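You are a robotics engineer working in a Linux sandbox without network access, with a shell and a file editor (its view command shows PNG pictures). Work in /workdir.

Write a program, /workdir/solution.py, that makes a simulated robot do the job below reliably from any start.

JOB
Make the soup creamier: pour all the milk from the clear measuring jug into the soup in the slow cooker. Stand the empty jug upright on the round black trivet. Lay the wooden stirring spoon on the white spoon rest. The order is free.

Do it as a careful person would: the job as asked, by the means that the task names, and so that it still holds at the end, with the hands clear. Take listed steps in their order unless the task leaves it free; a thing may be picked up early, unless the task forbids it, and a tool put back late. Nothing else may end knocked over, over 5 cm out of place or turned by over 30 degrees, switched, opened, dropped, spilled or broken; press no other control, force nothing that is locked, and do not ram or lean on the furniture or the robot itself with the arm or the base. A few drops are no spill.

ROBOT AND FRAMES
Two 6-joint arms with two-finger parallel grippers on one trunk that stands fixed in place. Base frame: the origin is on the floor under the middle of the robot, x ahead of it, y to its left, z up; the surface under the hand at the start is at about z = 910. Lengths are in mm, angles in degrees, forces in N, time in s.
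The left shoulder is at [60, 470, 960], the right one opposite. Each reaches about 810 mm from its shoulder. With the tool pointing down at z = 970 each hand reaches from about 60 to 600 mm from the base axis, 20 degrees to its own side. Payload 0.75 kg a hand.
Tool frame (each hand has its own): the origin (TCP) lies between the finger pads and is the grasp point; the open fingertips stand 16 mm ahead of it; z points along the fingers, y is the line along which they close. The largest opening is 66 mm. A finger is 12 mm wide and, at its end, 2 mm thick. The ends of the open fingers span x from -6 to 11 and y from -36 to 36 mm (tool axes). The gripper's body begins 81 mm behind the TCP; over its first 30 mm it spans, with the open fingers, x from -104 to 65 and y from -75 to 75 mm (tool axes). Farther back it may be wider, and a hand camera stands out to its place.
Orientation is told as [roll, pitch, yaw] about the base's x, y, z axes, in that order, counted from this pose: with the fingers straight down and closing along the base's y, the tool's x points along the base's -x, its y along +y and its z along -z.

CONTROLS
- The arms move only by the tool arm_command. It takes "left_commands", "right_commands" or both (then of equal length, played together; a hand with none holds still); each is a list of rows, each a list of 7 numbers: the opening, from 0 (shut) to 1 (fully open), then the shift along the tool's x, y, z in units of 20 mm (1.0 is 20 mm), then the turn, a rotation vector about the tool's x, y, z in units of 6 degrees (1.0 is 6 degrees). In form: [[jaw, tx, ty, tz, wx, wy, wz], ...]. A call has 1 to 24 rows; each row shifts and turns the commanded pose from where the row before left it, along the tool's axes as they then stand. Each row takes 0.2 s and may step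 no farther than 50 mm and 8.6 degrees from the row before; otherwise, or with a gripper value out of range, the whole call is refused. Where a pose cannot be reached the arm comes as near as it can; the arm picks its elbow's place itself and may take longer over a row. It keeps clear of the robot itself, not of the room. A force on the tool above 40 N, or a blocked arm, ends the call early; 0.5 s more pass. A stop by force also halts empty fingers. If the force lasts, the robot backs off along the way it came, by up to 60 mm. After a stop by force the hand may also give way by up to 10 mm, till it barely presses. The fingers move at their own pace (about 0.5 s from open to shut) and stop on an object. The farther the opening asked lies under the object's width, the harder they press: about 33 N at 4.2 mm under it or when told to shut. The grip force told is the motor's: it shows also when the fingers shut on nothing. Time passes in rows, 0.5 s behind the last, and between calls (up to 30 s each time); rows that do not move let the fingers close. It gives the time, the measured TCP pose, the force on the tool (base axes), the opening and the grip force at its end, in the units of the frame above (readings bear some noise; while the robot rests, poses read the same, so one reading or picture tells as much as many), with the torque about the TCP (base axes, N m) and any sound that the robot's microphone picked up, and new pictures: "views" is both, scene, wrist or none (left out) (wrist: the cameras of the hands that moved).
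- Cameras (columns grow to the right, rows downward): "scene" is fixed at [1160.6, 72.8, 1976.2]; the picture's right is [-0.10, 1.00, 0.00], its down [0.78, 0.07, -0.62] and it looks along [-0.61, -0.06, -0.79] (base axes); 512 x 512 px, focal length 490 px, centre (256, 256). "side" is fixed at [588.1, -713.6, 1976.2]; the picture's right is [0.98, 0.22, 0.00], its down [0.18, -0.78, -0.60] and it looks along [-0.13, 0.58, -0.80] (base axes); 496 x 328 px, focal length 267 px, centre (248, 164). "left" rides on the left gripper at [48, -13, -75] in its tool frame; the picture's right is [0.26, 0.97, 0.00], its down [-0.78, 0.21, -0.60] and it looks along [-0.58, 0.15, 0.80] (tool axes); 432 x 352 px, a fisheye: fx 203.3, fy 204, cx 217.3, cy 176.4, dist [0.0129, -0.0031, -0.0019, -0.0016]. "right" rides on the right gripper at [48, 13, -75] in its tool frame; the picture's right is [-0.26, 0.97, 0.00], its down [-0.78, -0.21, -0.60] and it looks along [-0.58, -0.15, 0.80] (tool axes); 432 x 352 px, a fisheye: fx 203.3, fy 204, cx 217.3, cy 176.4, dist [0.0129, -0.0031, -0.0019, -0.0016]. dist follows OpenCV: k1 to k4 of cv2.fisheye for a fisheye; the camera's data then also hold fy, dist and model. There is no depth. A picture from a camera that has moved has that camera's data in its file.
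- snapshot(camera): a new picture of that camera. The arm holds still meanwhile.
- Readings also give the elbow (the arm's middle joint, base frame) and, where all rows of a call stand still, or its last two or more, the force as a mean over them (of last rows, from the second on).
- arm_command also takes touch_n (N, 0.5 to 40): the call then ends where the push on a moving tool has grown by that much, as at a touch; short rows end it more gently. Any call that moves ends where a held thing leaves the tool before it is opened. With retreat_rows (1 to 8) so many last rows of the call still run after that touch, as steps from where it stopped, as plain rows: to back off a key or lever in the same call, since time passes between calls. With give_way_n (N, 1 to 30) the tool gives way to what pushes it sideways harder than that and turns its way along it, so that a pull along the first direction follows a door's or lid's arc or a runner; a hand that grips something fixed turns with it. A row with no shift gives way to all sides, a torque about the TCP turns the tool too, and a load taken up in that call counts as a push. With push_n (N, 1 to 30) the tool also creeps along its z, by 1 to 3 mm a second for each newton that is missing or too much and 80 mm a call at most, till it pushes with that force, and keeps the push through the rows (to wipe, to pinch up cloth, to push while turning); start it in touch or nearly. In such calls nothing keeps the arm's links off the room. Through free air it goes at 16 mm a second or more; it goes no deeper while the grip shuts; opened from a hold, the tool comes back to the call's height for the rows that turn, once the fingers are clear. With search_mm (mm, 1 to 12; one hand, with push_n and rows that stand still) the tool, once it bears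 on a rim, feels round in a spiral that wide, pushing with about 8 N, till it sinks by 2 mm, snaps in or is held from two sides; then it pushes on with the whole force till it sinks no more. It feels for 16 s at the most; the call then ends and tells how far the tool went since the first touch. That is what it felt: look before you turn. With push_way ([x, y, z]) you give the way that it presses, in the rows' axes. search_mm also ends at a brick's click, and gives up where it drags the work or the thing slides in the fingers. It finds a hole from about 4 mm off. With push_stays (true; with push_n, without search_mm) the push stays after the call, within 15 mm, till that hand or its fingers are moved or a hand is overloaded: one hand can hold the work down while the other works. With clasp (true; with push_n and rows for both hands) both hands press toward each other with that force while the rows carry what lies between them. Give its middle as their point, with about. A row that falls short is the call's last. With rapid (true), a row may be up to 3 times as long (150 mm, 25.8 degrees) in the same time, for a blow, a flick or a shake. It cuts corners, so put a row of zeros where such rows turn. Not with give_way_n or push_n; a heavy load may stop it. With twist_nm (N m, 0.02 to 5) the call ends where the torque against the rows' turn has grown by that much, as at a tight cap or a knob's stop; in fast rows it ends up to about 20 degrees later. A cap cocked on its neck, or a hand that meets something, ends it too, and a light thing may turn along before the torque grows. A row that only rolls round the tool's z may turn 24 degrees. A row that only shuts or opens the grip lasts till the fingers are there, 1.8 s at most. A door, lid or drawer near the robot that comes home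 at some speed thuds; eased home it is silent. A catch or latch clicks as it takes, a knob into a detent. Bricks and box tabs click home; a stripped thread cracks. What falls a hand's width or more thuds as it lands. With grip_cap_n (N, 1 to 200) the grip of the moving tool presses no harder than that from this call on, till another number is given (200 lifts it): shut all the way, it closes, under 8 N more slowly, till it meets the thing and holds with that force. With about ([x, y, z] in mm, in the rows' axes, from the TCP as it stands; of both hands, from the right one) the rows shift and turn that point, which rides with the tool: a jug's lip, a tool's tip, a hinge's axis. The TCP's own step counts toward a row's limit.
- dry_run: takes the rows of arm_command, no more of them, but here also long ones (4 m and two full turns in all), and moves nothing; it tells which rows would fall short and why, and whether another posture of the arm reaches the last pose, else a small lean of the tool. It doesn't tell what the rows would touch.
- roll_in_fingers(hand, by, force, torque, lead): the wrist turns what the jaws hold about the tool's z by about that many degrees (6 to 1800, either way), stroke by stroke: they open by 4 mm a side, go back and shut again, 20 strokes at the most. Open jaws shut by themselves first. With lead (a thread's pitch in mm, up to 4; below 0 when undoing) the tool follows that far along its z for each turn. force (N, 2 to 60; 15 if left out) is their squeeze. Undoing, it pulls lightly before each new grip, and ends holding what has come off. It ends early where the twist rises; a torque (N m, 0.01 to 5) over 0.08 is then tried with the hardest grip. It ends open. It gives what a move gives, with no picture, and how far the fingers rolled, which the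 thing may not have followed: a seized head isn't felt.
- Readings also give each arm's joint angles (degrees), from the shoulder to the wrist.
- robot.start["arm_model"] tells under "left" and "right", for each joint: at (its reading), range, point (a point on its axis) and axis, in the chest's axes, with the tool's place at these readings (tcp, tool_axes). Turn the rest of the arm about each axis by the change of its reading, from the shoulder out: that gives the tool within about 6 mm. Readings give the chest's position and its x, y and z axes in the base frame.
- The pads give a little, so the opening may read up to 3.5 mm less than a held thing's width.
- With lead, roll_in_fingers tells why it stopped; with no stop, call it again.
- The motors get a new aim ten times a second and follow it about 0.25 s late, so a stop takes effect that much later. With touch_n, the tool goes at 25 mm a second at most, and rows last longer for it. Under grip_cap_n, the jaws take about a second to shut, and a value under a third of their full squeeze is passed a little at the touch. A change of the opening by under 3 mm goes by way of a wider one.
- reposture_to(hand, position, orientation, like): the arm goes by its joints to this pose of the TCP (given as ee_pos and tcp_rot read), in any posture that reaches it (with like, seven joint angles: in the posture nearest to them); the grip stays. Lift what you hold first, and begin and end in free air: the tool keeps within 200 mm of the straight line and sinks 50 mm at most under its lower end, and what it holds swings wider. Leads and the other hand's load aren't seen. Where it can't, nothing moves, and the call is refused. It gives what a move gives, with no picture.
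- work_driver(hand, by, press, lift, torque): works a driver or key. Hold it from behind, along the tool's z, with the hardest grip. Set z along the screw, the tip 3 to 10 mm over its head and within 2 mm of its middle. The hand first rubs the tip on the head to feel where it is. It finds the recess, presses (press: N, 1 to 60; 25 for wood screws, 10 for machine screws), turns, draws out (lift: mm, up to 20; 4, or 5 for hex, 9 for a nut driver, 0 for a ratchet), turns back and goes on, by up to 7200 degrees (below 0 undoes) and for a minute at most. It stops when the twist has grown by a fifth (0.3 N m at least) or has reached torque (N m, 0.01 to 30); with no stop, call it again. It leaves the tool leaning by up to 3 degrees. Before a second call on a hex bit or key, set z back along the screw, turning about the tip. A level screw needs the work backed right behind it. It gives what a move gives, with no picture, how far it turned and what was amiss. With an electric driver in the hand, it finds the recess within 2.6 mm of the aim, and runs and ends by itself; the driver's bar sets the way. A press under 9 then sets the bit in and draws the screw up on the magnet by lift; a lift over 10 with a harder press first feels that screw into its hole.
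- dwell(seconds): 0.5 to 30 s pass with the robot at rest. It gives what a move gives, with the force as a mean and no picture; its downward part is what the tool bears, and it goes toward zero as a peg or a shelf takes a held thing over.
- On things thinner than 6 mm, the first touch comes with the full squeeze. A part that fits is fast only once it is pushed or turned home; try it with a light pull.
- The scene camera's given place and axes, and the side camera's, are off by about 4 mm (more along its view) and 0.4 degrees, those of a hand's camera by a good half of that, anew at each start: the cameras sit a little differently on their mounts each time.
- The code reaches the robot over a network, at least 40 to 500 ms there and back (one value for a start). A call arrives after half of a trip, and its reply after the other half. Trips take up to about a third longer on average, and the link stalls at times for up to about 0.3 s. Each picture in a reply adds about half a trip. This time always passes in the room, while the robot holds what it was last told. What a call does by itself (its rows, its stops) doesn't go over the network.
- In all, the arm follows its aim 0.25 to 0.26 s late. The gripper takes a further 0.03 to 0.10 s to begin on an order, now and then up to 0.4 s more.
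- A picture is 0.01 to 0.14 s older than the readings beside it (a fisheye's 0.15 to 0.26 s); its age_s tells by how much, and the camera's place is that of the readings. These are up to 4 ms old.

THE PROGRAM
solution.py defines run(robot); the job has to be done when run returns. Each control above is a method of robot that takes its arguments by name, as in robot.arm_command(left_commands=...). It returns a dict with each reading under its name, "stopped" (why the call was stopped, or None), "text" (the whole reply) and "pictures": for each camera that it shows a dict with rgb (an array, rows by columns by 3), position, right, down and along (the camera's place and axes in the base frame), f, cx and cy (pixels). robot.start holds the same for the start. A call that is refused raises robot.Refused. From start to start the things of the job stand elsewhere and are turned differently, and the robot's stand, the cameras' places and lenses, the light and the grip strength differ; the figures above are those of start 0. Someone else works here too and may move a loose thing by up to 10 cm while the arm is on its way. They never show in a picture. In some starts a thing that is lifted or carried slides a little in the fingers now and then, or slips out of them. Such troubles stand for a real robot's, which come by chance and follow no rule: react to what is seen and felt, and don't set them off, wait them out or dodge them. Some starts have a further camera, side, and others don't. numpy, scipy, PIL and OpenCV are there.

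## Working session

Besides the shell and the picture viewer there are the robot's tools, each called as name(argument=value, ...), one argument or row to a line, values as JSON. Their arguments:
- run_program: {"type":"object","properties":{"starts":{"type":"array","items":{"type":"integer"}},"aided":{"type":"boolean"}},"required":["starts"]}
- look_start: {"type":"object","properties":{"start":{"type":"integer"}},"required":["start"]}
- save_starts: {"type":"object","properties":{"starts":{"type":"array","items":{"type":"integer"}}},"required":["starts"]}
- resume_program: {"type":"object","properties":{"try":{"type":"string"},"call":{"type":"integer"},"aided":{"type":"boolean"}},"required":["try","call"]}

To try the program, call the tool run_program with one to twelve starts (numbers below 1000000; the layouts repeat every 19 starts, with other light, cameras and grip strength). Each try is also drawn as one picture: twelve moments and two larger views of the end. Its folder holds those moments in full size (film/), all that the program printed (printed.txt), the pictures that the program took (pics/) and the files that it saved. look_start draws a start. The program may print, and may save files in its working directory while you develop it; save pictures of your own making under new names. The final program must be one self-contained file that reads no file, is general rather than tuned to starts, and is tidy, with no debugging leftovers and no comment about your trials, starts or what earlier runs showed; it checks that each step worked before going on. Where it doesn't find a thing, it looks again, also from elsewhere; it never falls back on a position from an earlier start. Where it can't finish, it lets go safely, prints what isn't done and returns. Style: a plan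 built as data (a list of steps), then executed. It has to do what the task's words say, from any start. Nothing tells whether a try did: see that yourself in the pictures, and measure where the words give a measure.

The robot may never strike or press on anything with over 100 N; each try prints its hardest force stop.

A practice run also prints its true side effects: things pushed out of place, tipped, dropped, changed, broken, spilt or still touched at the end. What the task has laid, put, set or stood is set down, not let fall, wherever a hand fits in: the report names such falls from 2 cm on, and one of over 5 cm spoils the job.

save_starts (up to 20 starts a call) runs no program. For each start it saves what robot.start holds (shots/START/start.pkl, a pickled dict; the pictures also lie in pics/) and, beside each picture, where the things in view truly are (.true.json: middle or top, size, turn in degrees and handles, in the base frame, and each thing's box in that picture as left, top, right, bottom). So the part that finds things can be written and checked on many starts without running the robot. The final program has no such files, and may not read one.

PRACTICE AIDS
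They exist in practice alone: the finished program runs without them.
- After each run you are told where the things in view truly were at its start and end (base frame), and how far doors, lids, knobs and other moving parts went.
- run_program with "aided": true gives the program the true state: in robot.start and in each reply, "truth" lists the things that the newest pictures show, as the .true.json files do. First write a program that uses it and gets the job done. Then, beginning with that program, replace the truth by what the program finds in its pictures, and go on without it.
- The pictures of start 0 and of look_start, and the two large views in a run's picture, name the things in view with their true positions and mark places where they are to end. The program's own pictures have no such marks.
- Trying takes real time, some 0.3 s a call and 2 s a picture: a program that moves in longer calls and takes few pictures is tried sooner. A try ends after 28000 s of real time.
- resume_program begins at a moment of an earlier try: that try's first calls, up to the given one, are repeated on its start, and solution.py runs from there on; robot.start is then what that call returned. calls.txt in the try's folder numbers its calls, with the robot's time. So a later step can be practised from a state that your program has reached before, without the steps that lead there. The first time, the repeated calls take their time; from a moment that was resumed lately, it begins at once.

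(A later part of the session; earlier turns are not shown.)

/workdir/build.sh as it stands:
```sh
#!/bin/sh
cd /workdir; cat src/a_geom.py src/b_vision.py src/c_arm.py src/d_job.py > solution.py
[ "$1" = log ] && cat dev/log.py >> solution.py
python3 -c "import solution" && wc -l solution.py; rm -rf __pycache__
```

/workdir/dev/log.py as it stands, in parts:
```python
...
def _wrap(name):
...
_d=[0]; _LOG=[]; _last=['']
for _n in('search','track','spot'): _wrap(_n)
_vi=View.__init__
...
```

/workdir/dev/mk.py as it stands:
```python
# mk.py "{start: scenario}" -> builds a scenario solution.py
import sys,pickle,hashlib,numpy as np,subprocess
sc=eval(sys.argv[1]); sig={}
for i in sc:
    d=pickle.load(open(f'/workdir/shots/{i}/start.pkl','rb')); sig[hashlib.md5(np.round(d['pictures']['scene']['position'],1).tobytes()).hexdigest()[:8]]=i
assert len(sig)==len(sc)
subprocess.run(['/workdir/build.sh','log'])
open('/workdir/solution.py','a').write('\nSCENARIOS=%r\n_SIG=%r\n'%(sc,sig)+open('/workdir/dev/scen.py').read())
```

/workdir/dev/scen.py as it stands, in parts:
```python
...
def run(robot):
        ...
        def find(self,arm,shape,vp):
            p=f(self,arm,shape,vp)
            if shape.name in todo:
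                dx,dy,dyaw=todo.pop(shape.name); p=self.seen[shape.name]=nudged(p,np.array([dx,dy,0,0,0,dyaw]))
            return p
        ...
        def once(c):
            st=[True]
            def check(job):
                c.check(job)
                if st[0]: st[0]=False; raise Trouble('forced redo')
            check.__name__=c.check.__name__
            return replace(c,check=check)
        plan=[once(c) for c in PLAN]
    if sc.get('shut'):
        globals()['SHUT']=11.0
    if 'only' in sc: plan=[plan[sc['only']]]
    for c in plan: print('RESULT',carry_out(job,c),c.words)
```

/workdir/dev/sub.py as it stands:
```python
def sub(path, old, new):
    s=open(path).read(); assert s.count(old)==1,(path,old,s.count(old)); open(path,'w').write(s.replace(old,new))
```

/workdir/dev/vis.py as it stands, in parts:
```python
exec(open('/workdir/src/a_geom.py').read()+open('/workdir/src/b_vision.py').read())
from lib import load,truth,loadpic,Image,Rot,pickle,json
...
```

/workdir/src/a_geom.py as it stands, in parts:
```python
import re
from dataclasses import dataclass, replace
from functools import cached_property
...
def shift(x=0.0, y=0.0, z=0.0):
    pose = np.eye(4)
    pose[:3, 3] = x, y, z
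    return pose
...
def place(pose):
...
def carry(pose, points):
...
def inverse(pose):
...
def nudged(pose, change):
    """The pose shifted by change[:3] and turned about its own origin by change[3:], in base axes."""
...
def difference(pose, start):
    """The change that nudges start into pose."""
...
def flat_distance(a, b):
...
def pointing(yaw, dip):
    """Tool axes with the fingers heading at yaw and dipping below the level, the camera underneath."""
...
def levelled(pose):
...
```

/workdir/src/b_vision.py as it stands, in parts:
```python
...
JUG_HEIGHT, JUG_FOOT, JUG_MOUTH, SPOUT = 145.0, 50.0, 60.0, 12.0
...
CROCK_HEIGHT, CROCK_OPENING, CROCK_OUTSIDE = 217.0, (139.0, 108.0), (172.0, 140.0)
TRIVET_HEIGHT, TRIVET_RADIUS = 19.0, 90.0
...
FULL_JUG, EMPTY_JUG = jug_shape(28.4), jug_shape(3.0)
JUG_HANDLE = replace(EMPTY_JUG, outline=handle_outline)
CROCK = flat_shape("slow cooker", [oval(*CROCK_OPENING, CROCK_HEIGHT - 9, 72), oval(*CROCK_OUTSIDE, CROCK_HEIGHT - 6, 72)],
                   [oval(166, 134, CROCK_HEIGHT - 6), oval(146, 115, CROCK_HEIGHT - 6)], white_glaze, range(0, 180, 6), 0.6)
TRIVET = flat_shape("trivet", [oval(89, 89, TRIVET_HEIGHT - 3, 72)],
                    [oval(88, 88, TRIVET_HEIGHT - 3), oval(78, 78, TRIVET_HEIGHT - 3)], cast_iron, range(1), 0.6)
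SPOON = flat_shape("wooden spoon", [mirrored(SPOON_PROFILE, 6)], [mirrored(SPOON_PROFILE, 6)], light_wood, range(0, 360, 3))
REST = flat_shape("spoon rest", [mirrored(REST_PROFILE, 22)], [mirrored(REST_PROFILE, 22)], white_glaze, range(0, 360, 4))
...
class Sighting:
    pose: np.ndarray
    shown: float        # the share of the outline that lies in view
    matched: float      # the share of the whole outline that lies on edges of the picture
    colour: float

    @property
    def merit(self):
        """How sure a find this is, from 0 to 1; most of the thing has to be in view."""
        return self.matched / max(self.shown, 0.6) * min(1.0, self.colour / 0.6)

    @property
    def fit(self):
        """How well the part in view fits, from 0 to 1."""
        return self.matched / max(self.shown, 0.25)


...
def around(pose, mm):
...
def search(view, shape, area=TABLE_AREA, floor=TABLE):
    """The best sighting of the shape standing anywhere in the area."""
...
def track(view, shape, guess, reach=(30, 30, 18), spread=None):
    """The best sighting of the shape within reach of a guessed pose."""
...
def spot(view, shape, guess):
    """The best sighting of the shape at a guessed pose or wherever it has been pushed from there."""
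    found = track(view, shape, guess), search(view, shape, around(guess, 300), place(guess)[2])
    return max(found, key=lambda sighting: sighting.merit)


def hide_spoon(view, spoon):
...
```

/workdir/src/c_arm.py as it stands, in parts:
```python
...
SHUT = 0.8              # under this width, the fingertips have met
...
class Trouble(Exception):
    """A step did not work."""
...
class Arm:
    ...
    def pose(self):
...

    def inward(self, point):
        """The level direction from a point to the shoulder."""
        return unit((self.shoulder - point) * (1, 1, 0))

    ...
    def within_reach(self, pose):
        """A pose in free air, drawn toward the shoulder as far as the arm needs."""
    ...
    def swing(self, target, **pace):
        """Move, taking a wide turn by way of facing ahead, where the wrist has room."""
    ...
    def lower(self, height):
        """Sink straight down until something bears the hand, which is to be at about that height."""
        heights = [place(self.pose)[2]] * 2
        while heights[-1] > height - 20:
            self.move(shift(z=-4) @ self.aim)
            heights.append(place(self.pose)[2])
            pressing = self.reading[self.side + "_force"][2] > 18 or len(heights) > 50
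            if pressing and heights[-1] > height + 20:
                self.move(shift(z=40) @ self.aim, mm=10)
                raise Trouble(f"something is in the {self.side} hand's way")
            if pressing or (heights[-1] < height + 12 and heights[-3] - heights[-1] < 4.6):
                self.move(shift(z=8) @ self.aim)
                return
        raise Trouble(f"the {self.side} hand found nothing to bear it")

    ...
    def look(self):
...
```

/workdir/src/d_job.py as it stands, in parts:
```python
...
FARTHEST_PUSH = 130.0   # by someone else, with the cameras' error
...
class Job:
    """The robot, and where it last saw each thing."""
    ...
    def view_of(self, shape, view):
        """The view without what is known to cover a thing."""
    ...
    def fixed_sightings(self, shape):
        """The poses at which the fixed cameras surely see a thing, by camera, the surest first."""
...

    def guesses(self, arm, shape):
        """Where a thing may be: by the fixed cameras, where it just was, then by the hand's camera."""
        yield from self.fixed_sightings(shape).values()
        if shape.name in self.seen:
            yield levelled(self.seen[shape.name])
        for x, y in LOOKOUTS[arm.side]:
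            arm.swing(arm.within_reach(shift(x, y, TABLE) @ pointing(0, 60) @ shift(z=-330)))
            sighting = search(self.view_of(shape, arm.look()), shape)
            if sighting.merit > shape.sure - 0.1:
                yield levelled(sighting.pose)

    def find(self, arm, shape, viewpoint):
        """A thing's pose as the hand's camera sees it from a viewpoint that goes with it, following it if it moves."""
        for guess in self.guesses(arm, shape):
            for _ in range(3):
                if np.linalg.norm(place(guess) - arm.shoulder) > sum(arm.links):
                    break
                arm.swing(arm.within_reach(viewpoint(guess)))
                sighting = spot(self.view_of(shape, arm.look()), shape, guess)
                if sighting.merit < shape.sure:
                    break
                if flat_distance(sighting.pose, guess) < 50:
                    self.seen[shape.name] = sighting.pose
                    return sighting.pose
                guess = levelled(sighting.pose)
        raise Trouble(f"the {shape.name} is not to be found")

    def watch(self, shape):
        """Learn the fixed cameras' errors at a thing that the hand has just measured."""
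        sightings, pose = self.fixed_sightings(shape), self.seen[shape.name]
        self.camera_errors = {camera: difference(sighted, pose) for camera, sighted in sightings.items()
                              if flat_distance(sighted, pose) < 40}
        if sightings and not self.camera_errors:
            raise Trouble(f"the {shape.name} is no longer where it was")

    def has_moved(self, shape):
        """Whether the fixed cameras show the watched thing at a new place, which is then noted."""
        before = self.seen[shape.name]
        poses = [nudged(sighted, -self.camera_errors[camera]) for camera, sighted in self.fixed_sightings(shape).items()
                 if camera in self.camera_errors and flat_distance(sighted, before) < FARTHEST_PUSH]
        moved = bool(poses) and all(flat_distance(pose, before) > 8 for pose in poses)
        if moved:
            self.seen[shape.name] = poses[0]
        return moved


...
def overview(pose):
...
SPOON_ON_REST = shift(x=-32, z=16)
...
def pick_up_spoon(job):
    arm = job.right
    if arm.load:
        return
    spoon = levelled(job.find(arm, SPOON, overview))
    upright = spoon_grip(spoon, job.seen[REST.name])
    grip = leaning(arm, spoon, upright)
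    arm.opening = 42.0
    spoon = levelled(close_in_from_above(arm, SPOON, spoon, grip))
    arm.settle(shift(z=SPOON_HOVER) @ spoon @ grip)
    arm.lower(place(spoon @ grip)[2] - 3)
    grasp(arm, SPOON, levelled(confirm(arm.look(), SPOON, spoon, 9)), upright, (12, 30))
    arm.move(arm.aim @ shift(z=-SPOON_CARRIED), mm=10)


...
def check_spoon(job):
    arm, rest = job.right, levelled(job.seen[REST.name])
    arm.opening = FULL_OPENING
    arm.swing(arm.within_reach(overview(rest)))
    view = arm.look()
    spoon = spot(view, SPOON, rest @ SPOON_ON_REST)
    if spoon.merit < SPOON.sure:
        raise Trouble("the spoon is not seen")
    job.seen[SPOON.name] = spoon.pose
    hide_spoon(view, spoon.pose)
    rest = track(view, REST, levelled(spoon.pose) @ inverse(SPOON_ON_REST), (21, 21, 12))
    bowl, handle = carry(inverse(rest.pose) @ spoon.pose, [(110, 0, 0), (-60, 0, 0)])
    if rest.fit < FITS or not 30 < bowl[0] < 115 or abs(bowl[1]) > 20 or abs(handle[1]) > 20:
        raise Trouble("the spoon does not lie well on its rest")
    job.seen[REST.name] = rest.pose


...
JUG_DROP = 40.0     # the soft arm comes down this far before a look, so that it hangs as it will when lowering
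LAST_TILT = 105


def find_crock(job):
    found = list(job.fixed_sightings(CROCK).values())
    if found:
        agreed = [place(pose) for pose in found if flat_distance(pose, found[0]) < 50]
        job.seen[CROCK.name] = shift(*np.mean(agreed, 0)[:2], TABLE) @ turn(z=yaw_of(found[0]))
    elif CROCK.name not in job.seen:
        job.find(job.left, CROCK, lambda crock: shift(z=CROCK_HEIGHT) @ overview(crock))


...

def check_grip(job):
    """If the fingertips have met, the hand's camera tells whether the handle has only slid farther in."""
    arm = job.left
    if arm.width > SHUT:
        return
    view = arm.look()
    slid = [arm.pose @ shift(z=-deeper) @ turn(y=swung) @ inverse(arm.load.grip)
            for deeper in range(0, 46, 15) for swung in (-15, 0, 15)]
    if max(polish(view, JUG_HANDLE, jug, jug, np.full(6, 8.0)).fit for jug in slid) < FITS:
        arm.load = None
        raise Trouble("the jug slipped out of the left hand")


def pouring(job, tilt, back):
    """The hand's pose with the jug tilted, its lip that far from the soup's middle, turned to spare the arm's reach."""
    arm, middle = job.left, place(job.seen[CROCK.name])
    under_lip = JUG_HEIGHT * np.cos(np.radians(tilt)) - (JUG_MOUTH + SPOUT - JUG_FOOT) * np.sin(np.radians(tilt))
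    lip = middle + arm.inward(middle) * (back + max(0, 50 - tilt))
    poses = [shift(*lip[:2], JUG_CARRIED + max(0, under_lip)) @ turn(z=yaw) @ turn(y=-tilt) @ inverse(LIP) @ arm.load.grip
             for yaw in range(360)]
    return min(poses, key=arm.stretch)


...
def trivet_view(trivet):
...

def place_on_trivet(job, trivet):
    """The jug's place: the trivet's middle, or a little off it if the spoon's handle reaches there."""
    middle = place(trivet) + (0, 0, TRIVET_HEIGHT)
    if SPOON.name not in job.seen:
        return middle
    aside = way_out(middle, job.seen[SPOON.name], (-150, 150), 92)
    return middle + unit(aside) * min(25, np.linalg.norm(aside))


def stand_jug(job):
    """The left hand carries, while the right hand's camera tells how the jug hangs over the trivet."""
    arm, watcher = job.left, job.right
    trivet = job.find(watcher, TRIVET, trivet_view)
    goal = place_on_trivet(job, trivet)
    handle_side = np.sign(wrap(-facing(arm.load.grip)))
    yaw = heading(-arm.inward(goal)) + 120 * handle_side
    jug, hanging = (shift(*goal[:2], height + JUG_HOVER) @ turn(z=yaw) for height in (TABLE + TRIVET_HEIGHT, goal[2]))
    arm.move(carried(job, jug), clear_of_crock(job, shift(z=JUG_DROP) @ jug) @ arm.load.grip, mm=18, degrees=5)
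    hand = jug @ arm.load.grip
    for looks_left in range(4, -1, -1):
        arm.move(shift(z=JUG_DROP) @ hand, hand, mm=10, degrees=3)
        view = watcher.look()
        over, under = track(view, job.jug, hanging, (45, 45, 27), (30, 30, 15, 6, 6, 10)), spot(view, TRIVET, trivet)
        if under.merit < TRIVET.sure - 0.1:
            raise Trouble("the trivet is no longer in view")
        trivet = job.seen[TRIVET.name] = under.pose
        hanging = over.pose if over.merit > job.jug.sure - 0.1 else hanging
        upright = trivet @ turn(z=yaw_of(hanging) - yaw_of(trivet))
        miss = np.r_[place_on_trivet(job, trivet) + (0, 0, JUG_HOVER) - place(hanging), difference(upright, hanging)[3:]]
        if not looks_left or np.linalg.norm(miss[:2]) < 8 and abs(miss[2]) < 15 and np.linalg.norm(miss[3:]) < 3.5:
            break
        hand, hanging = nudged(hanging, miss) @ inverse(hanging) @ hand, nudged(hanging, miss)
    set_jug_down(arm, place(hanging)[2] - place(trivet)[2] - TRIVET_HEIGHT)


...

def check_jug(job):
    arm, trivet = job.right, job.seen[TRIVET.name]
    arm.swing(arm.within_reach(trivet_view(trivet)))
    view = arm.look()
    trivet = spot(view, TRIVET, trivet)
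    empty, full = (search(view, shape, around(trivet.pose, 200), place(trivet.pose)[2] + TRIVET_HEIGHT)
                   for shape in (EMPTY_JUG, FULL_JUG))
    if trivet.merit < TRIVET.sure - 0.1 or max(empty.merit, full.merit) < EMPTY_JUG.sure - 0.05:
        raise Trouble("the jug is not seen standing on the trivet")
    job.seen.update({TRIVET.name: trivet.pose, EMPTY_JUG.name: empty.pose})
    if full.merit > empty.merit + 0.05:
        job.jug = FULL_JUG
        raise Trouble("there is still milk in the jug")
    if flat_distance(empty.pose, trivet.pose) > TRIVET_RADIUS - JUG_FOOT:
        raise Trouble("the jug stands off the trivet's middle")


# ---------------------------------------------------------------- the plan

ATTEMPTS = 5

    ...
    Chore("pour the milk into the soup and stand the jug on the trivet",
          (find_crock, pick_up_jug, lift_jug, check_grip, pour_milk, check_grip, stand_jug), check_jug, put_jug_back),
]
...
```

```bash
cd /workdir && python3 - <<'EOF'
exec(open('dev/sub.py').read())
import re
sub('src/b_vision.py','JUG_HANDLE = replace(EMPTY_JUG, outline=handle_outline)\n','')
sub('src/a_geom.py','from dataclasses import dataclass, replace','from dataclasses import dataclass')
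s=open('src/d_job.py').read()
a=s.index('def check_grip(job):'); b=s.index('def pouring(job')
s=s[:a].rstrip('\n')+'''
        if job.jug is FULL_JUG and arm.width < SHUT and abs(arm.twist) < FULL_JUG_TWIST / 2:
            arm.load = None
            raise Trouble("the jug slipped out of the left hand")


'''+s[b:]
open('src/d_job.py','w').write(s)
sub('src/d_job.py','lift_jug, check_grip, pour_milk, check_grip, stand_jug','lift_jug, pour_milk, stand_jug')
sub('src/d_job.py','LAST_TILT = 105\n','LAST_TILT = 105\nFULL_JUG_TWIST = 0.28     # N m, of its weight about the fingers\n')
sub('src/c_arm.py','''    def inward(self, point):''','''    @property
    def twist(self):
        return np.dot(self.reading[self.side + "_torque"], self.pose[:3, 2])

    def inward(self, point):''')
sub('src/c_arm.py','''        raise Trouble(f"the {self.side} hand found nothing to bear it")''','''        if self.width < SHUT:
            self.load = None
        raise Trouble(f"the {self.side} hand found nothing to bear it")''')

sub('src/b_vision.py','''    """The best sighting of the shape at a guessed pose or wherever it has been pushed from there."""
    found = track(view, shape, guess), search(view, shape, around(guess, 300), place(guess)[2])
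    return max(found, key=lambda sighting: sighting.merit)
''','''    """The shape's pose at a guess, where it may be half hidden, or wherever it has been pushed from there; else None."""
    near = track(view, shape, guess)
    if near.fit > 0.8 and near.shown > 0.4 and near.colour > 0.4:
        return near.pose
    best = max(near, search(view, shape, around(guess, 300), place(guess)[2]), key=lambda sighting: sighting.merit)
    return best.pose if best.merit > shape.sure else None
''')
sub('src/d_job.py','''                sighting = spot(self.view_of(shape, arm.look()), shape, guess)
                if sighting.merit < shape.sure:
                    break
                if flat_distance(sighting.pose, guess) < 50:
                    self.seen[shape.name] = sighting.pose
                    return sighting.pose
                guess = levelled(sighting.pose)
''','''                pose = spot(self.view_of(shape, arm.look()), shape, guess)
                if pose is None:
                    break
                if flat_distance(pose, guess) < 50:
                    self.seen[shape.name] = pose
                    return pose
                guess = levelled(pose)
''')
sub('src/d_job.py','''        sightings, pose = self.fixed_sightings(shape), self.seen[shape.name]
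        self.camera_errors = {camera: difference(sighted, pose) for camera, sighted in sightings.items()
                              if flat_distance(sighted, pose) < 40}
        if sightings and not self.camera_errors:
            raise Trouble(f"the {shape.name} is no longer where it was")
''','''        errors = {camera: difference(pose, self.seen[shape.name]) for camera, pose in self.sightings_nearby(shape).items()}
        likely = {camera: error for camera, error in errors.items() if np.linalg.norm(error[:2]) < 40}
        if errors and not likely:
            raise Trouble(f"the {shape.name} is no longer where it was")
        self.camera_errors.update(likely)
''')
sub('src/d_job.py','''        before = self.seen[shape.name]
        poses = [nudged(sighted, -self.camera_errors[camera]) for camera, sighted in self.fixed_sightings(shape).items()
                 if camera in self.camera_errors and flat_distance(sighted, before) < FARTHEST_PUSH]
        moved = bool(poses) and all(flat_distance(pose, before) > 8 for pose in poses)
''','''        poses = [nudged(pose, -self.camera_errors[camera]) for camera, pose in self.sightings_nearby(shape).items()
                 if camera in self.camera_errors]
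        moved = bool(poses) and all(flat_distance(pose, self.seen[shape.name]) > 8 for pose in poses)
''')
sub('src/d_job.py','''    def guesses(self, arm, shape):''','''    def sightings_nearby(self, shape):
        return {camera: pose for camera, pose in self.fixed_sightings(shape).items()
                if flat_distance(pose, self.seen[shape.name]) < FARTHEST_PUSH}

    def guesses(self, arm, shape):''')
sub('src/d_job.py','''    arm.opening = 42.0
''','''    arm.opening = 33.0 if flat_distance(spoon, job.seen[REST.name]) < 45 else 42.0     # to fit inside the rest
''')
sub('src/d_job.py','''    if spoon.merit < SPOON.sure:
        raise Trouble("the spoon is not seen")
    job.seen[SPOON.name] = spoon.pose
    hide_spoon(view, spoon.pose)
    rest = track(view, REST, levelled(spoon.pose) @ inverse(SPOON_ON_REST), (21, 21, 12))
    bowl, handle = carry(inverse(rest.pose) @ spoon.pose, [(110, 0, 0), (-60, 0, 0)])
''','''    if spoon is None:
        raise Trouble("the spoon is not seen")
    job.seen[SPOON.name] = spoon
    hide_spoon(view, spoon)
    rest = track(view, REST, levelled(spoon) @ inverse(SPOON_ON_REST), (21, 21, 12))
    bowl, handle = carry(inverse(rest.pose) @ spoon, [(110, 0, 0), (-60, 0, 0)])
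''')
sub('src/d_job.py','''        over, under = track(view, job.jug, hanging, (45, 45, 27), (30, 30, 15, 6, 6, 10)), spot(view, TRIVET, trivet)
        if under.merit < TRIVET.sure - 0.1:
            raise Trouble("the trivet is no longer in view")
        trivet = job.seen[TRIVET.name] = under.pose
''','''        trivet = see_trivet(job, view)
        over = track(view, job.jug, hanging, (45, 45, 27), (30, 30, 15, 6, 6, 10))
''')
sub('src/d_job.py','''def place_on_trivet(job, trivet):''','''def see_trivet(job, view):
    trivet = spot(view, TRIVET, job.seen[TRIVET.name])
    if trivet is None:
        raise Trouble("the trivet is no longer in view")
    job.seen[TRIVET.name] = trivet
    return trivet


def place_on_trivet(job, trivet):''')
s=open('src/d_job.py').read()
a=s.index('def check_jug(job):'); b=s.index('# ---------------------------------------------------------------- the plan')
s=s[:a]+'''def check_jug(job):
    arm = job.right
    arm.swing(arm.within_reach(trivet_view(job.seen[TRIVET.name])))
    view = arm.look()
    trivet = see_trivet(job, view)
    empty, full = (search(view, shape, around(trivet, 200), place(trivet)[2] + TRIVET_HEIGHT) for shape in (EMPTY_JUG, FULL_JUG))
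    if max(empty.merit, full.merit) < EMPTY_JUG.sure - 0.05:
        raise Trouble("the jug is not seen standing on the trivet")
    job.seen[EMPTY_JUG.name] = empty.pose
    if full.merit > empty.merit + 0.05:
        job.jug = FULL_JUG
        raise Trouble("there is still milk in the jug")
    if flat_distance(empty.pose, trivet) > TRIVET_RADIUS - JUG_FOOT:
        raise Trouble("the jug stands off the trivet's middle")


'''+s[b:]
open('src/d_job.py','w').write(s)
sub('src/d_job.py','''        job.find(job.left, CROCK, lambda crock: shift(z=CROCK_HEIGHT) @ overview(crock))''','''        job.find(job.left, CROCK, crock_view)''')
sub('src/d_job.py','''def find_crock(job):''','''def crock_view(crock):
    return shift(*place(crock)) @ shift(x=-150, z=CROCK_HEIGHT) @ pointing(0, 45) @ shift(z=-250)


def find_crock(job):''')
sub('src/d_job.py','ATTEMPTS = 5','ATTEMPTS = 6')

# logging: spot now gives a pose
sub('dev/log.py',"for _n in('search','track','spot'): _wrap(_n)","for _n in('search','track'): _wrap(_n)")
sub('dev/scen.py',"return replace(c,check=check)","import dataclasses; return dataclasses.replace(c,check=check)")
sub('dev/scen.py',"""    if 'only' in sc""","""    if 'blind' in sc:
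        fs=Job.fixed_sightings
        Job.fixed_sightings=lambda self,shape: {} if shape.name in sc['blind'] else fs(self,shape)
    if 'only' in sc""")
EOF
python3 dev/mk.py "{40:dict(noside=1,redo=1,only=0),42:dict(noside=1,redo=1,shut=1,only=1),44:dict(blind=['slow cooker','measuring jug','trivet','wooden spoon','spoon rest']),39:dict(blind=['slow cooker','measuring jug','trivet','wooden spoon','spoon rest']),43:dict(blind=['slow cooker','measuring jug','trivet','wooden spoon','spoon rest'])}"
```

```text
1175 solution.py
```

run_program(
  starts=[40,42,44,39,43],
  aided=true,
)

```text
start 40: the program ran to its end; ended at 329 s after 275 calls; force stops 0; side effects: none; picture: runs/019_start40/film.png
truly, at the start (base frame, mm): measuring jug middle [380.0, 165.0, 983.0], turned 90.0 degrees; stoneware crock middle [650.0, 250.0, 1055.0], turned 76.0 degrees; trivet middle [420.0, -80.0, 920.0], turned 90.0 degrees; wooden spoon middle [399.0, -350.0, 917.0], turned 90.0 degrees; spoon rest middle [508.0, -420.0, 925.0], turned -98.0 degrees; pepper shaker middle [360.0, -580.0, 954.0], turned 130.0 degrees; carrot piece middle [590.0, 351.0, 1094.0], turned 76.0 degrees; potato chunk middle [583.0, 311.0, 1093.0], turned 76.0 degrees; potato chunk middle [593.0, 349.0, 1072.0], turned 76.0 degrees; potato chunk middle [592.0, 311.0, 1072.0], turned 76.0 degrees; carrot piece middle [574.0, 273.0, 1093.0], turned 76.0 degrees; beef crumble middle [600.0, 313.0, 1094.0], turned 76.0 degrees; potato chunk middle [591.0, 311.0, 1040.0], turned 76.0 degrees; melting cheese piece middle [626.0, 348.0, 1097.0], turned 76.0 degrees; potato chunk middle [589.0, 275.0, 1072.0], turned 76.0 degrees; carrot piece middle [603.0, 285.0, 1094.0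], turned 76.0 degrees
truly, at the end (base frame, mm): measuring jug middle [380.0, 165.0, 983.0], turned 90.0 degrees; stoneware crock middle [650.0, 250.0, 1055.0], turned 76.0 degrees; trivet middle [420.0, -80.0, 920.0], turned 90.0 degrees; wooden spoon middle [515.0, -407.0, 931.0], turned -96.0 degrees; spoon rest middle [505.0, -420.0, 925.0], turned -95.0 degrees; pepper shaker middle [360.0, -580.0, 954.0], turned 130.0 degrees; carrot piece middle [590.0, 351.0, 1094.0], turned 76.0 degrees; potato chunk middle [583.0, 311.0, 1093.0], turned 76.0 degrees; potato chunk middle [593.0, 349.0, 1072.0], turned 76.0 degrees; potato chunk middle [592.0, 311.0, 1072.0], turned 76.0 degrees; carrot piece middle [574.0, 273.0, 1093.0], turned 76.0 degrees; beef crumble middle [600.0, 313.0, 1094.0], turned 76.0 degrees; potato chunk middle [591.0, 311.0, 1040.0], turned 76.0 degrees; melting cheese piece middle [626.0, 348.0, 1097.0], turned 76.0 degrees; potato chunk middle [589.0, 275.0, 1072.0], turned 76.0 degrees; carrot piece middle [603.0, 285.0, 1094.0], turned 76.0 degrees
truly, parts that move: left lid clip turns from 90 (shut) to 16 (open) degrees: 16 at the start, 16 to 16 on the way, 16 at the end
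SCENARIO {'noside': 1, 'redo': 1, 'only': 0}
PREPARED true [380. 151. 983.] yaw 90.0 tilt 1 z [909.0, 1056.0] true [ 399. -350.  917.] yaw 90.0 tilt 3 z [909.0, 925.0]
check spoon: forced redo
measure rest: the spoon rest is not to be found
measure rest: the right arm did not get there: out of reach
pick up spoon: the right arm did not get there: stopped in row 3 (right hand): the held thing left the tool; the commanded pose is now the measured one
RESULT True lay the spoon on the spoon rest

start 42: the program ran to its end; ended at 233 s after 143 calls; force stops 0; side effects: none; picture: runs/019_start42/film.png
truly, at the start (base frame, mm): measuring jug middle [369.0, 124.0, 983.0], turned -98.0 degrees; stoneware crock middle [650.0, 250.0, 1055.0], turned 76.0 degrees; trivet middle [420.0, -80.0, 920.0], turned 90.0 degrees; wooden spoon middle [399.0, -350.0, 917.0], turned 90.0 degrees; spoon rest middle [507.0, -350.0, 925.0], turned -94.0 degrees; pepper shaker middle [360.0, -580.0, 954.0], turned 130.0 degrees; carrot piece middle [590.0, 351.0, 1094.0], turned 76.0 degrees; potato chunk middle [583.0, 311.0, 1093.0], turned 76.0 degrees; potato chunk middle [593.0, 349.0, 1072.0], turned 76.0 degrees; potato chunk middle [592.0, 311.0, 1072.0], turned 76.0 degrees; carrot piece middle [574.0, 273.0, 1093.0], turned 76.0 degrees; beef chunk middle [597.0, 345.0, 1041.0], turned 76.0 degrees; beef crumble middle [600.0, 313.0, 1094.0], turned 76.0 degrees; potato chunk middle [591.0, 311.0, 1040.0], turned 76.0 degrees; melting cheese piece middle [626.0, 348.0, 1097.0], turned 76.0 degrees; potato chunk middle [589.0, 275.0, 1072.0], turned 76.0 degrees
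truly, at the end (base frame, mm): measuring jug middle [406.0, -86.0, 1001.0], turned 180.0 degrees; stoneware crock middle [650.0, 250.0, 1055.0], turned 76.0 degrees; trivet middle [420.0, -80.0, 920.0], turned 90.0 degrees; wooden spoon middle [399.0, -350.0, 917.0], turned 90.0 degrees; spoon rest middle [507.0, -350.0, 925.0], turned -94.0 degrees; pepper shaker middle [360.0, -580.0, 954.0], turned 130.0 degrees; carrot piece middle [590.0, 351.0, 1094.0], turned 76.0 degrees; potato chunk middle [583.0, 311.0, 1093.0], turned 76.0 degrees; potato chunk middle [593.0, 349.0, 1072.0], turned 76.0 degrees; potato chunk middle [592.0, 311.0, 1072.0], turned 76.0 degrees; carrot piece middle [574.0, 273.0, 1093.0], turned 76.0 degrees; beef chunk middle [597.0, 345.0, 1041.0], turned 76.0 degrees; beef crumble middle [600.0, 313.0, 1094.0], turned 76.0 degrees; potato chunk middle [591.0, 311.0, 1040.0], turned 76.0 degrees; melting cheese piece middle [626.0, 348.0, 1097.0], turned 76.0 degrees; slow cooker cord middle [348.0, 345.0, 822.0]
truly, parts that move: left lid clip turns from 90 (shut) to 16 (open) degrees: 16 at the start, 16 to 16 on the way, 16 at the end
SCENARIO {'noside': 1, 'redo': 1, 'shut': 1, 'only': 1}
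PREPARED true [370.9 137.9 983. ] yaw -98.0 tilt 1 z [909.0, 1057.0] true [ 399. -350.  917.] yaw 90.0 tilt 3 z [909.0, 925.0]
check jug: forced redo
RESULT True pour the milk into the soup and stand the jug on the trivet

start 44: the program ran to its end; ended at 257 s after 154 calls; force stops 0; side effects: none; picture: runs/019_start44/film.png
truly, at the start (base frame, mm): measuring jug middle [380.0, 115.0, 983.0], turned 90.0 degrees; stoneware crock middle [650.0, 200.0, 1055.0], turned 76.0 degrees; trivet middle [420.0, -130.0, 920.0], turned 90.0 degrees; wooden spoon middle [399.0, -400.0, 917.0], turned 90.0 degrees; spoon rest middle [521.0, -486.0, 925.0], turned -94.0 degrees; pepper shaker middle [360.0, -630.0, 954.0], turned 130.0 degrees; carrot piece middle [590.0, 301.0, 1094.0], turned 76.0 degrees; potato chunk middle [593.0, 299.0, 1072.0], turned 76.0 degrees; potato chunk middle [583.0, 261.0, 1093.0], turned 76.0 degrees; beef chunk middle [597.0, 295.0, 1041.0], turned 76.0 degrees; potato chunk middle [592.0, 261.0, 1072.0], turned 76.0 degrees; beef crumble middle [600.0, 263.0, 1094.0], turned 76.0 degrees; melting cheese piece middle [626.0, 298.0, 1097.0], turned 76.0 degrees; carrot piece middle [574.0, 223.0, 1093.0], turned 76.0 degrees; slow cooker cord middle [348.0, 295.0, 822.0]; potato chunk middle [630.0, 288.0, 1071.0], turned 76.0 degrees
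truly, at the end (base frame, mm): measuring jug middle [425.0, -118.0, 1001.0], turned 60.0 degrees; stoneware crock middle [650.0, 200.0, 1055.0], turned 76.0 degrees; trivet middle [420.0, -131.0, 920.0], turned 90.0 degrees; wooden spoon middle [524.0, -452.0, 931.0], turned -91.0 degrees; spoon rest middle [520.0, -486.0, 925.0], turned -94.0 degrees; pepper shaker middle [360.0, -630.0, 954.0], turned 130.0 degrees; carrot piece middle [590.0, 301.0, 1094.0], turned 76.0 degrees; potato chunk middle [593.0, 299.0, 1072.0], turned 76.0 degrees; potato chunk middle [583.0, 261.0, 1093.0], turned 76.0 degrees; beef chunk middle [597.0, 295.0, 1041.0], turned 76.0 degrees; potato chunk middle [592.0, 261.0, 1072.0], turned 76.0 degrees; beef crumble middle [600.0, 263.0, 1094.0], turned 76.0 degrees; melting cheese piece middle [626.0, 298.0, 1097.0], turned 76.0 degrees; carrot piece middle [574.0, 223.0, 1093.0], turned 76.0 degrees; slow cooker cord middle [348.0, 295.0, 822.0]; potato chunk middle [629.0, 288.0, 1071.0], turned 76.0 degrees
truly, parts that move: left lid clip turns from 90 (shut) to 16 (open) degrees: 16 at the start, 16 to 16 on the way, 16 at the end; right lid clip turns from 90 (shut) to 16 (open) degrees: 16 at the start, 16 to 16 on the way, 16 at the end
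SCENARIO {'blind': ['slow cooker', 'measuring jug', 'trivet', 'wooden spoon', 'spoon rest']}
PREPARED true [380. 101. 983.] yaw 90.0 tilt 1 z [909.0, 1056.0] true [ 399. -400.  917.] yaw 90.0 tilt 3 z [909.0, 925.0]
RESULT True lay the spoon on the spoon rest
RESULT True pour the milk into the soup and stand the jug on the trivet

start 39: the program ran to its end; ended at 232 s after 161 calls; force stops 0; side effects: none; picture: runs/019_start39/film.png
truly, at the start (base frame, mm): measuring jug middle [430.0, 215.0, 983.0], turned 90.0 degrees; stoneware crock middle [700.0, 300.0, 1055.0], turned 76.0 degrees; trivet middle [470.0, -30.0, 920.0], turned 90.0 degrees; wooden spoon middle [449.0, -300.0, 917.0], turned 90.0 degrees; spoon rest middle [595.0, -327.0, 925.0], turned -89.0 degrees; pepper shaker middle [410.0, -530.0, 954.0], turned 130.0 degrees; potato chunk middle [633.0, 361.0, 1093.0], turned 76.0 degrees; slow cooker cord middle [398.0, 395.0, 822.0]; carrot piece middle [624.0, 323.0, 1093.0], turned 76.0 degrees; potato chunk middle [642.0, 361.0, 1072.0], turned 76.0 degrees; beef crumble middle [650.0, 363.0, 1094.0], turned 76.0 degrees; striped soup bowl middle [525.0, -675.0, 934.0], turned 90.0 degrees; potato chunk middle [639.0, 325.0, 1072.0], turned 76.0 degrees; carrot piece middle [653.0, 335.0, 1094.0], turned 76.0 degrees; potato chunk middle [647.0, 313.0, 1094.0], turned 76.0 degrees; melting cheese piece middle [676.0, 398.0, 1097.0], turned 76.0 degrees
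truly, at the end (base frame, mm): measuring jug middle [475.0, -22.0, 1001.0], turned 66.0 degrees; stoneware crock middle [700.0, 300.0, 1055.0], turned 76.0 degrees; trivet middle [470.0, -31.0, 920.0], turned 90.0 degrees; wooden spoon middle [596.0, -316.0, 931.0], turned -88.0 degrees; spoon rest middle [594.0, -328.0, 925.0], turned -88.0 degrees; pepper shaker middle [410.0, -530.0, 954.0], turned 130.0 degrees; potato chunk middle [633.0, 361.0, 1093.0], turned 76.0 degrees; slow cooker cord middle [398.0, 395.0, 822.0]; carrot piece middle [624.0, 323.0, 1093.0], turned 76.0 degrees; potato chunk middle [642.0, 361.0, 1072.0], turned 76.0 degrees; beef crumble middle [650.0, 363.0, 1094.0], turned 76.0 degrees; striped soup bowl middle [525.0, -675.0, 934.0], turned 90.0 degrees; potato chunk middle [639.0, 325.0, 1072.0], turned 76.0 degrees; carrot piece middle [653.0, 335.0, 1094.0], turned 76.0 degrees; potato chunk middle [646.0, 313.0, 1094.0], turned 76.0 degrees; melting cheese piece middle [676.0, 398.0, 1097.0], turned 76.0 degrees
truly, parts that move: left lid clip turns from 90 (shut) to 16 (open) degrees: 16 at the start, 16 to 16 on the way, 16 at the end
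SCENARIO {'blind': ['slow cooker', 'measuring jug', 'trivet', 'wooden spoon', 'spoon rest']}
PREPARED true [430. 201. 983.] yaw 90.0 tilt 1 z [909.0, 1056.0] true [ 449. -300.  917.] yaw 90.0 tilt 3 z [909.0, 925.0]
RESULT True lay the spoon on the spoon rest
RESULT True pour the milk into the soup and stand the jug on the trivet

start 43: the program ran to its end; ended at 223 s after 159 calls; force stops 0; side effects: none; picture: runs/019_start43/film.png
truly, at the start (base frame, mm): measuring jug middle [337.0, 74.0, 983.0], turned -87.0 degrees; stoneware crock middle [600.0, 200.0, 1055.0], turned 76.0 degrees; trivet middle [370.0, -130.0, 920.0], turned 90.0 degrees; wooden spoon middle [329.0, -405.0, 917.0], turned 80.0 degrees; spoon rest middle [488.0, -404.0, 925.0], turned -95.0 degrees; pepper shaker middle [310.0, -630.0, 954.0], turned 130.0 degrees; carrot piece middle [540.0, 301.0, 1094.0], turned 76.0 degrees; potato chunk middle [543.0, 299.0, 1072.0], turned 76.0 degrees; potato chunk middle [533.0, 261.0, 1093.0], turned 76.0 degrees; beef chunk middle [547.0, 295.0, 1041.0], turned 76.0 degrees; potato chunk middle [542.0, 261.0, 1072.0], turned 76.0 degrees; melting cheese piece middle [576.0, 298.0, 1097.0], turned 76.0 degrees; beef crumble middle [550.0, 263.0, 1094.0], turned 76.0 degrees; carrot piece middle [524.0, 223.0, 1093.0], turned 76.0 degrees; potato chunk middle [541.0, 261.0, 1040.0], turned 76.0 degrees; potato chunk middle [603.0, 316.0, 1100.0], turned 76.0 degrees
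truly, at the end (base frame, mm): measuring jug middle [361.0, -129.0, 1001.0], turned 178.0 degrees; stoneware crock middle [600.0, 200.0, 1055.0], turned 76.0 degrees; trivet middle [370.0, -130.0, 920.0], turned 90.0 degrees; wooden spoon middle [492.0, -386.0, 931.0], turned -95.0 degrees; spoon rest middle [487.0, -404.0, 925.0], turned -95.0 degrees; pepper shaker middle [310.0, -630.0, 954.0], turned 130.0 degrees; carrot piece middle [540.0, 301.0, 1094.0], turned 76.0 degrees; potato chunk middle [543.0, 299.0, 1072.0], turned 76.0 degrees; potato chunk middle [533.0, 261.0, 1093.0], turned 76.0 degrees; beef chunk middle [547.0, 295.0, 1041.0], turned 76.0 degrees; potato chunk middle [542.0, 261.0, 1072.0], turned 76.0 degrees; melting cheese piece middle [576.0, 298.0, 1097.0], turned 76.0 degrees; beef crumble middle [550.0, 263.0, 1094.0], turned 76.0 degrees; carrot piece middle [524.0, 223.0, 1093.0], turned 76.0 degrees; potato chunk middle [541.0, 261.0, 1040.0], turned 76.0 degrees; potato chunk middle [603.0, 316.0, 1100.0], turned 76.0 degrees
truly, parts that move: left lid clip turns from 90 (shut) to 16 (open) degrees: 16 at the start, 16 to 16 on the way, 16 at the end
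SCENARIO {'blind': ['slow cooker', 'measuring jug', 'trivet', 'wooden spoon', 'spoon rest']}
PREPARED true [336.3  88.  983. ] yaw -87.0 tilt 1 z [910.0, 1057.0] true [ 329. -405.  917.] yaw 80.0 tilt 1 z [910.0, 923.0]
RESULT True lay the spoon on the spoon rest
RESULT True pour the milk into the soup and stand the jug on the trivet
```

```bash
cd /workdir && sed -n '/forced redo/,/RESULT/p' runs/019_start40/log.txt | grep -v "right move" | awk '/lower t/{l=$0;c++;next} {if(l!=""){print l; l=""} print}' | cut -c1-190 | sed 's/ true.*//; s/spoon rest/rest/' | head -80; grep -A3 "SHORT" runs/019_start40/log.txt | cut -c1-300
```

```text
check spoon: forced redo
== draw_back
== measure_rest
   #15 scene search rest [ 673.1  -25.   910.7 -143.6   -0.1    0. ] merit 0.59 fit 0.59 shown 1.00 col 0.95
   #16 right track rest [ 512.5 -469.5  940.4  -96.    -1.8   -1. ] merit 0.53 fit 0.61 shown 0.86 col 0.52
   #16 right search rest [ 726.  -462.2  924.3  166.4    2.2   -0.1] merit 0.47 fit 0.47 shown 1.00 col 0.88
   #17 right search rest [ 559.1   49.1  919.1 -177.5    1.4   -1.1] merit 0.61 fit 0.61 shown 0.89 col 0.81
   #18 right search rest [423.2  68.3 900.5  38.6  -2.1  -2.3] merit 0.54 fit 0.54 shown 1.00 col 0.72
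   #19 right search rest [ 392.1 -370.2  929.6  -77.9    1.3   -2.6] merit 0.41 fit 0.41 shown 1.00 col 0.99
   #20 right search rest [ 645.1 -304.9  909.9   71.1    0.6    1.7] merit 0.69 fit 0.69 shown 0.89 col 0.98
   #21 right track rest [ 608.4 -321.8  910.8   72.6    1.4    0.1] merit 0.41 fit 0.41 shown 0.96 col 0.96
   #21 right search rest [607.8 -95.4 910.1  36.    1.7   3.1] merit 0.54 fit 0.54 shown 1.00 col 1.00
measure rest: the rest is not to be found
== draw_back
== measure_rest
   #22 scene search rest [ 727.   -54.9  910.2 -123.2   -0.1    0.1] merit 0.58 fit 0.58 shown 1.00 col 0.98
   #23 right track rest [ 507.5 -468.3  945.   -91.9    0.1    0. ] merit 0.53 fit 0.60 shown 0.79 col 0.53
   #23 right search rest [ 728.7 -462.9  923.1  166.6    2.2   -0.3] merit 0.48 fit 0.48 shown 1.00 col 0.89
   #24 right search rest [ 554.6   51.4  917.9 -180.     0.8   -2.3] merit 0.57 fit 0.57 shown 0.91 col 0.78
   #25 right search rest [414.8 144.6 915.8  84.5  -1.4  -3.9] merit 0.52 fit 0.52 shown 1.00 col 0.74
   #26 right search rest [ 573.6  -83.5  913.3 -178.6    0.5    0.3] merit 0.63 fit 0.63 shown 0.88 col 0.85
   #27 right track rest [ 586.8  -87.5  915.2 -178.6   -0.3   -1.3] merit 0.40 fit 0.40 shown 0.75 col 0.70
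   #27 right search rest [ 494.8   64.6  911.  -172.7    2.4   -0.5] merit 0.49 fit 0.49 shown 0.85 col 0.85
   #28 right search rest [ 509.4  161.4  910.9 -155.3    1.5   -0.9] merit 0.68 fit 0.68 shown 0.70 col 0.90
   #29 right track rest [ 497.6  103.5  899.7 -166.9   -1.2   -1.5] merit 0.32 fit 0.46 shown 0.42 col 0.92
   #29 right search rest [ 445.7  189.6  916.9 -167.1    4.9    6. ] merit 0.81 fit 0.81 shown 0.67 col 0.64
   REPOSTURE {'hand': 'right', 'position': [293.33429826723597, -37.41531057988218, 1147.0103377810674], 'orientation': [3.29993683549978e-17, -20.000000000000014, 3.2454436325947e-17], 'lik
measure rest: the right arm did not get there: out of reach
== draw_back
== measure_rest
   #30 scene search rest [ 673.1  -25.   910.7 -143.6   -0.1   -0. ] merit 0.59 fit 0.59 shown 1.00 col 0.95
   #31 right track rest [ 513.4 -441.1  932.1  -96.4   -1.8   -2.3] merit 0.84 fit 0.91 shown 0.55 col 0.80
   #32 right track rest [ 517.4 -440.4  905.6  -98.6   -4.    -0.1] merit 0.55 fit 0.71 shown 1.00 col 0.47
   #33 right track rest [ 511.2 -434.   909.4  -97.4   -4.5   -0.7] merit 0.55 fit 0.77 shown 0.79 col 0.43
   #34 scene search rest [ 724.4  -57.7  910.7 -123.8   -0.1    0. ] merit 0.59 fit 0.59 shown 1.00 col 0.98
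== pick_up_spoon
   #35 scene search wooden spoon [ 513.7 -406.2  912.3  -97.7   -0.1    0. ] merit 0.87 fit 0.87 shown 1.00 col 0.98
   #36 right track wooden spoon [ 532.9 -410.2  929.5  -98.1   -4.3    0.6] merit 0.88 fit 0.88 shown 1.00 col 0.95
   #37 right track wooden spoon [ 524.6 -409.4  919.8  -97.6   -5.4   -0.8] merit 0.80 fit 0.80 shown 0.88 col 0.92
   #38 right track wooden spoon [ 517.3 -403.2  930.8  -96.7   -6.8   -1.5] merit 1.00 fit 1.00 shown 0.65 col 0.89
   right lower t 227 [ 511.8 -441.   946.3] err [ -2.3  -0.1 -12.1] F [-9.1, -1.2, -4.3] tw 0.02 gf 0.0 w 33.1 q [  4.  20.  85.   0.  74. -80.]   
   #39 right track wooden spoon [ 517.4 -400.5  926.1  -96.6   -2.8    0.1] merit 0.71 fit 0.71 shown 0.82 col 0.73
   right grasped t 231 [ 513.  -440.4  952.5] err [0. 0. 0.] F [-8.0, -1.3, -3.8] tw -0.04 gf 24.1 w 0.0 q [  4.  19.  85.   0.  74. -80.] stopped in row 3 (right hand): the held thing left 
pick up spoon: the right arm did not get there: stopped in row 3 (right hand): the held thing left the tool; the commanded pose is now the measured one
== draw_back
== measure_rest
   #40 scene search rest [ 672.9  -25.2  910.8 -143.7   -0.1   -0. ] merit 0.58 fit 0.58 shown 1.00 col 0.95
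   #41 right track rest [ 519.  -440.1  912.1  -92.6    0.1   -1. ] merit 0.74 fit 0.89 shown 0.50 col 0.63
   #42 right track rest [ 516.1 -444.4  917.8  -94.7   -2.3   -0.2] merit 0.50 fit 0.67 shown 1.00 col 0.45
   #43 right track rest [ 510.5 -433.8  907.9  -94.    -4.6   -0.7] merit 0.54 fit 0.73 shown 0.83 col 0.44
   #44 scene search rest [ 726.3  -55.8  910.4 -123.4   -0.1    0. ] merit 0.59 fit 0.59 shown 1.00 col 0.98
== pick_up_spoon
   #45 scene search wooden spoon [ 507.4 -409.4  912.2  -94.4   -0.1    0.1] merit 0.90 fit 0.90 shown 1.00 col 0.97
   #46 right track wooden spoon [ 526.9 -415.1  929.6  -94.9   -4.1    0.1] merit 0.84 fit 0.84 shown 1.00 col 0.94
   #47 right track wooden spoon [ 518.7 -411.5  914.6  -93.9   -4.2   -1.5] merit 0.78 fit 0.78 shown 0.84 col 0.93
   #48 right track wooden spoon [ 510.8 -404.8  928.3  -93.3   -6.1   -1. ] merit 0.91 fit 0.91 shown 0.67 col 0.89
   right lower t 289 [ 509.9 -441.3  936.7] err [1.2 0.  6.4] F [1.6, 0.3, 6.3] tw 0.01 gf 0.4 w 33.0 q [  4.  19.  87.   0.  71. -83.]   
   #49 right track wooden spoon [ 508.5 -402.9  927.9  -92.4   -3.2    1.8] merit 0.70 fit 0.70 shown 0.76 col 0.72
   right grasped t 293 [ 509.1 -441.4  936.9] err [ 0.4 -0.1  6.6] F [-7.1, -1.2, 1.0] tw 0.01 gf 31.9 w 21.1 q [  4.  19.  87.   0.  71. -83.] 
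== lay_spoon
   #50 scene search rest [ 726.4  -55.4  910.4 -123.1   -0.1    0.1] merit 0.59 fit 0.59 shown 1.00 col 0.98
   #51 scene search rest [ 726.1  -55.7  910.3 -123.2   -0.1    0. ] merit 0.58 fit 0.58 shown 1.00 col 0.98
   right lower t 317 [ 514.4 -437.2  936.3] err [1.2 0.2 7.5] F [0.6, -0.1, 7.7] tw 0.04 gf 32.0 w 21.1 q [  4.  21.  85.   0.  73. -82.] 
   right released t 318 [ 514.3 -437.2  936.3] err [1.1 0.2 7.5] F [1.4, -1.2, 5.5] tw 0.06 gf 0.2 w 31.1 q [  4.  21.  85.   0.  73. -82.]   
     
     
== check_spoon
   #53 right track wooden spoon [ 524.2 -415.3  940.8  -98.3   -7.5    0. ] merit 0.85 fit 0.85 shown 1.00 col 0.92
   #53 right track rest [ 517.2 -434.6  920.8  -96.4    0.6    0.3] merit 0.64 fit 0.77 shown 0.49 col 0.86
== park
RESULT True lay the spoon on the rest
```

```bash
cd /workdir && sed -n '1,/== find_crock/p' runs/019_start44/log.txt | grep -v "right move" | awk '/lower t/{l=$0;c++;next} {if(l!=""){print l; l=""} print}' | cut -c1-220 | sed 's/spoon rest/rest/; s/tw .* q/q/' | head -50
```

```text
SCENARIO {'blind': ['slow cooker', 'measuring jug', 'trivet', 'wooden spoon', 'rest']}
PREPARED true [380. 101. 983.] yaw 90.0 tilt 1 z [909.0, 1056.0] true [ 399. -400.  917.] yaw 90.0 tilt 3 z [909.0, 925.0]
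== measure_rest
   #1 right search rest [ 497.6 -467.8  889.7  -90.2    3.9    2.9] merit 0.88 fit 0.88 shown 1.00 col 0.95 true [ 521. -486.  925.] yaw -94.0 tilt 8 z [903.0, 946.0]
   #2 right track rest [ 524.8 -476.8  898.4  -89.8    5.7   -2.5] merit 0.82 fit 0.82 shown 1.00 col 0.91 true [ 521. -486.  925.] yaw -94.0 tilt 8 z [903.0, 946.0]
   #3 right track rest [ 524.2 -475.8  901.6  -92.8   -0.7   -1.1] merit 0.82 fit 0.82 shown 1.00 col 0.96 true [ 521. -486.  925.] yaw -94.0 tilt 8 z [903.0, 946.0]
   #4 right track rest [ 524.5 -476.3  894.   -93.8   -0.2    0.4] merit 0.71 fit 0.71 shown 0.82 col 0.88 true [ 521. -486.  925.] yaw -94.0 tilt 8 z [903.0, 946.0]
== pick_up_spoon
   #5 right search wooden spoon [ 379.8 -393.9  908.8   88.5    1.4    2.4] merit 0.81 fit 0.81 shown 1.00 col 0.87 true [ 399. -400.  917.] yaw 90.0 tilt 3 z [909.0, 925.0]
   #6 right track wooden spoon [ 390.  -387.   906.6   91.     6.5    3.9] merit 0.87 fit 0.87 shown 1.00 col 0.92 true [ 399. -400.  917.] yaw 90.0 tilt 3 z [909.0, 925.0]
   #7 right track wooden spoon [ 385.6 -397.7  890.8   88.9    2.1    1.9] merit 0.66 fit 0.66 shown 1.00 col 0.96 true [ 399. -400.  917.] yaw 90.0 tilt 3 z [909.0, 925.0]
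   #8 right track wooden spoon [ 392.9 -402.4  905.1   86.6    4.6    2.8] merit 0.86 fit 0.86 shown 0.78 col 0.92 true [ 399. -400.  917.] yaw 90.0 tilt 3 z [909.0, 925.0]
   right lower t 62 [ 395.6 -366.1  928.9] err [ 0.7 -1.5  1.1] F [-6.1, -2.6, -1.0] q [ 17.   3. 113.  -0.  63. 110.]   
   #9 right track wooden spoon [ 393.6 -404.3  907.3   86.1    5.3    0.1] merit 0.92 fit 0.92 shown 0.81 col 0.87 true [ 399. -400.  917.] yaw 90.0 tilt 3 z [909.0, 925.0]
   right grasped t 67 [ 395.4 -366.1  929.1] err [ 0.5 -1.5  1.3] F [-4.5, -1.5, 0.8] q [ 17.   3. 112.   0.  63. 111.]  true [ 398. -400.  917.] yaw 91.0 tilt 3 z [909.0, 924.0] 
== lay_spoon
   right lower t 94 [ 524.2 -481.4  941.7] err [ 1.2 -0.7  1. ] F [-8.5, 0.6, -0.3] q [ -1.  23.  81.  -0.  76. -88.]  true [ 525. -452.  931.] yaw -91.0 tilt 6 z [917.0, 945.0] 
   right released t 96 [ 523.8 -480.8  941.8] err [ 0.8 -0.1  1.1] F [-11.4, 1.5, -0.7] q [ -1.  23.  81.   0.  76. -88.]   
      true [ 525. -452.  931.] yaw -91.0 tilt 6 z [917.0, 945.0]
      true [ 524. -452.  931.] yaw -91.0 tilt 3 z [919.0, 943.0]
== check_spoon
   #11 right track wooden spoon [ 527.3 -430.2  931.   -94.    -1.6    4.5] merit 0.94 fit 0.94 shown 1.00 col 0.91 true [ 524. -452.  931.] yaw -91.0 tilt 3 z [919.0, 943.0]
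   #11 right track rest [ 520.8 -477.4  913.   -94.7    0.8   -0.4] merit 0.70 fit 0.87 shown 0.48 col 0.65 true [ 520. -486.  925.] yaw -94.0 tilt 11 z [901.0, 948.0]
== park
RESULT True lay the spoon on the rest
== find_crock
```

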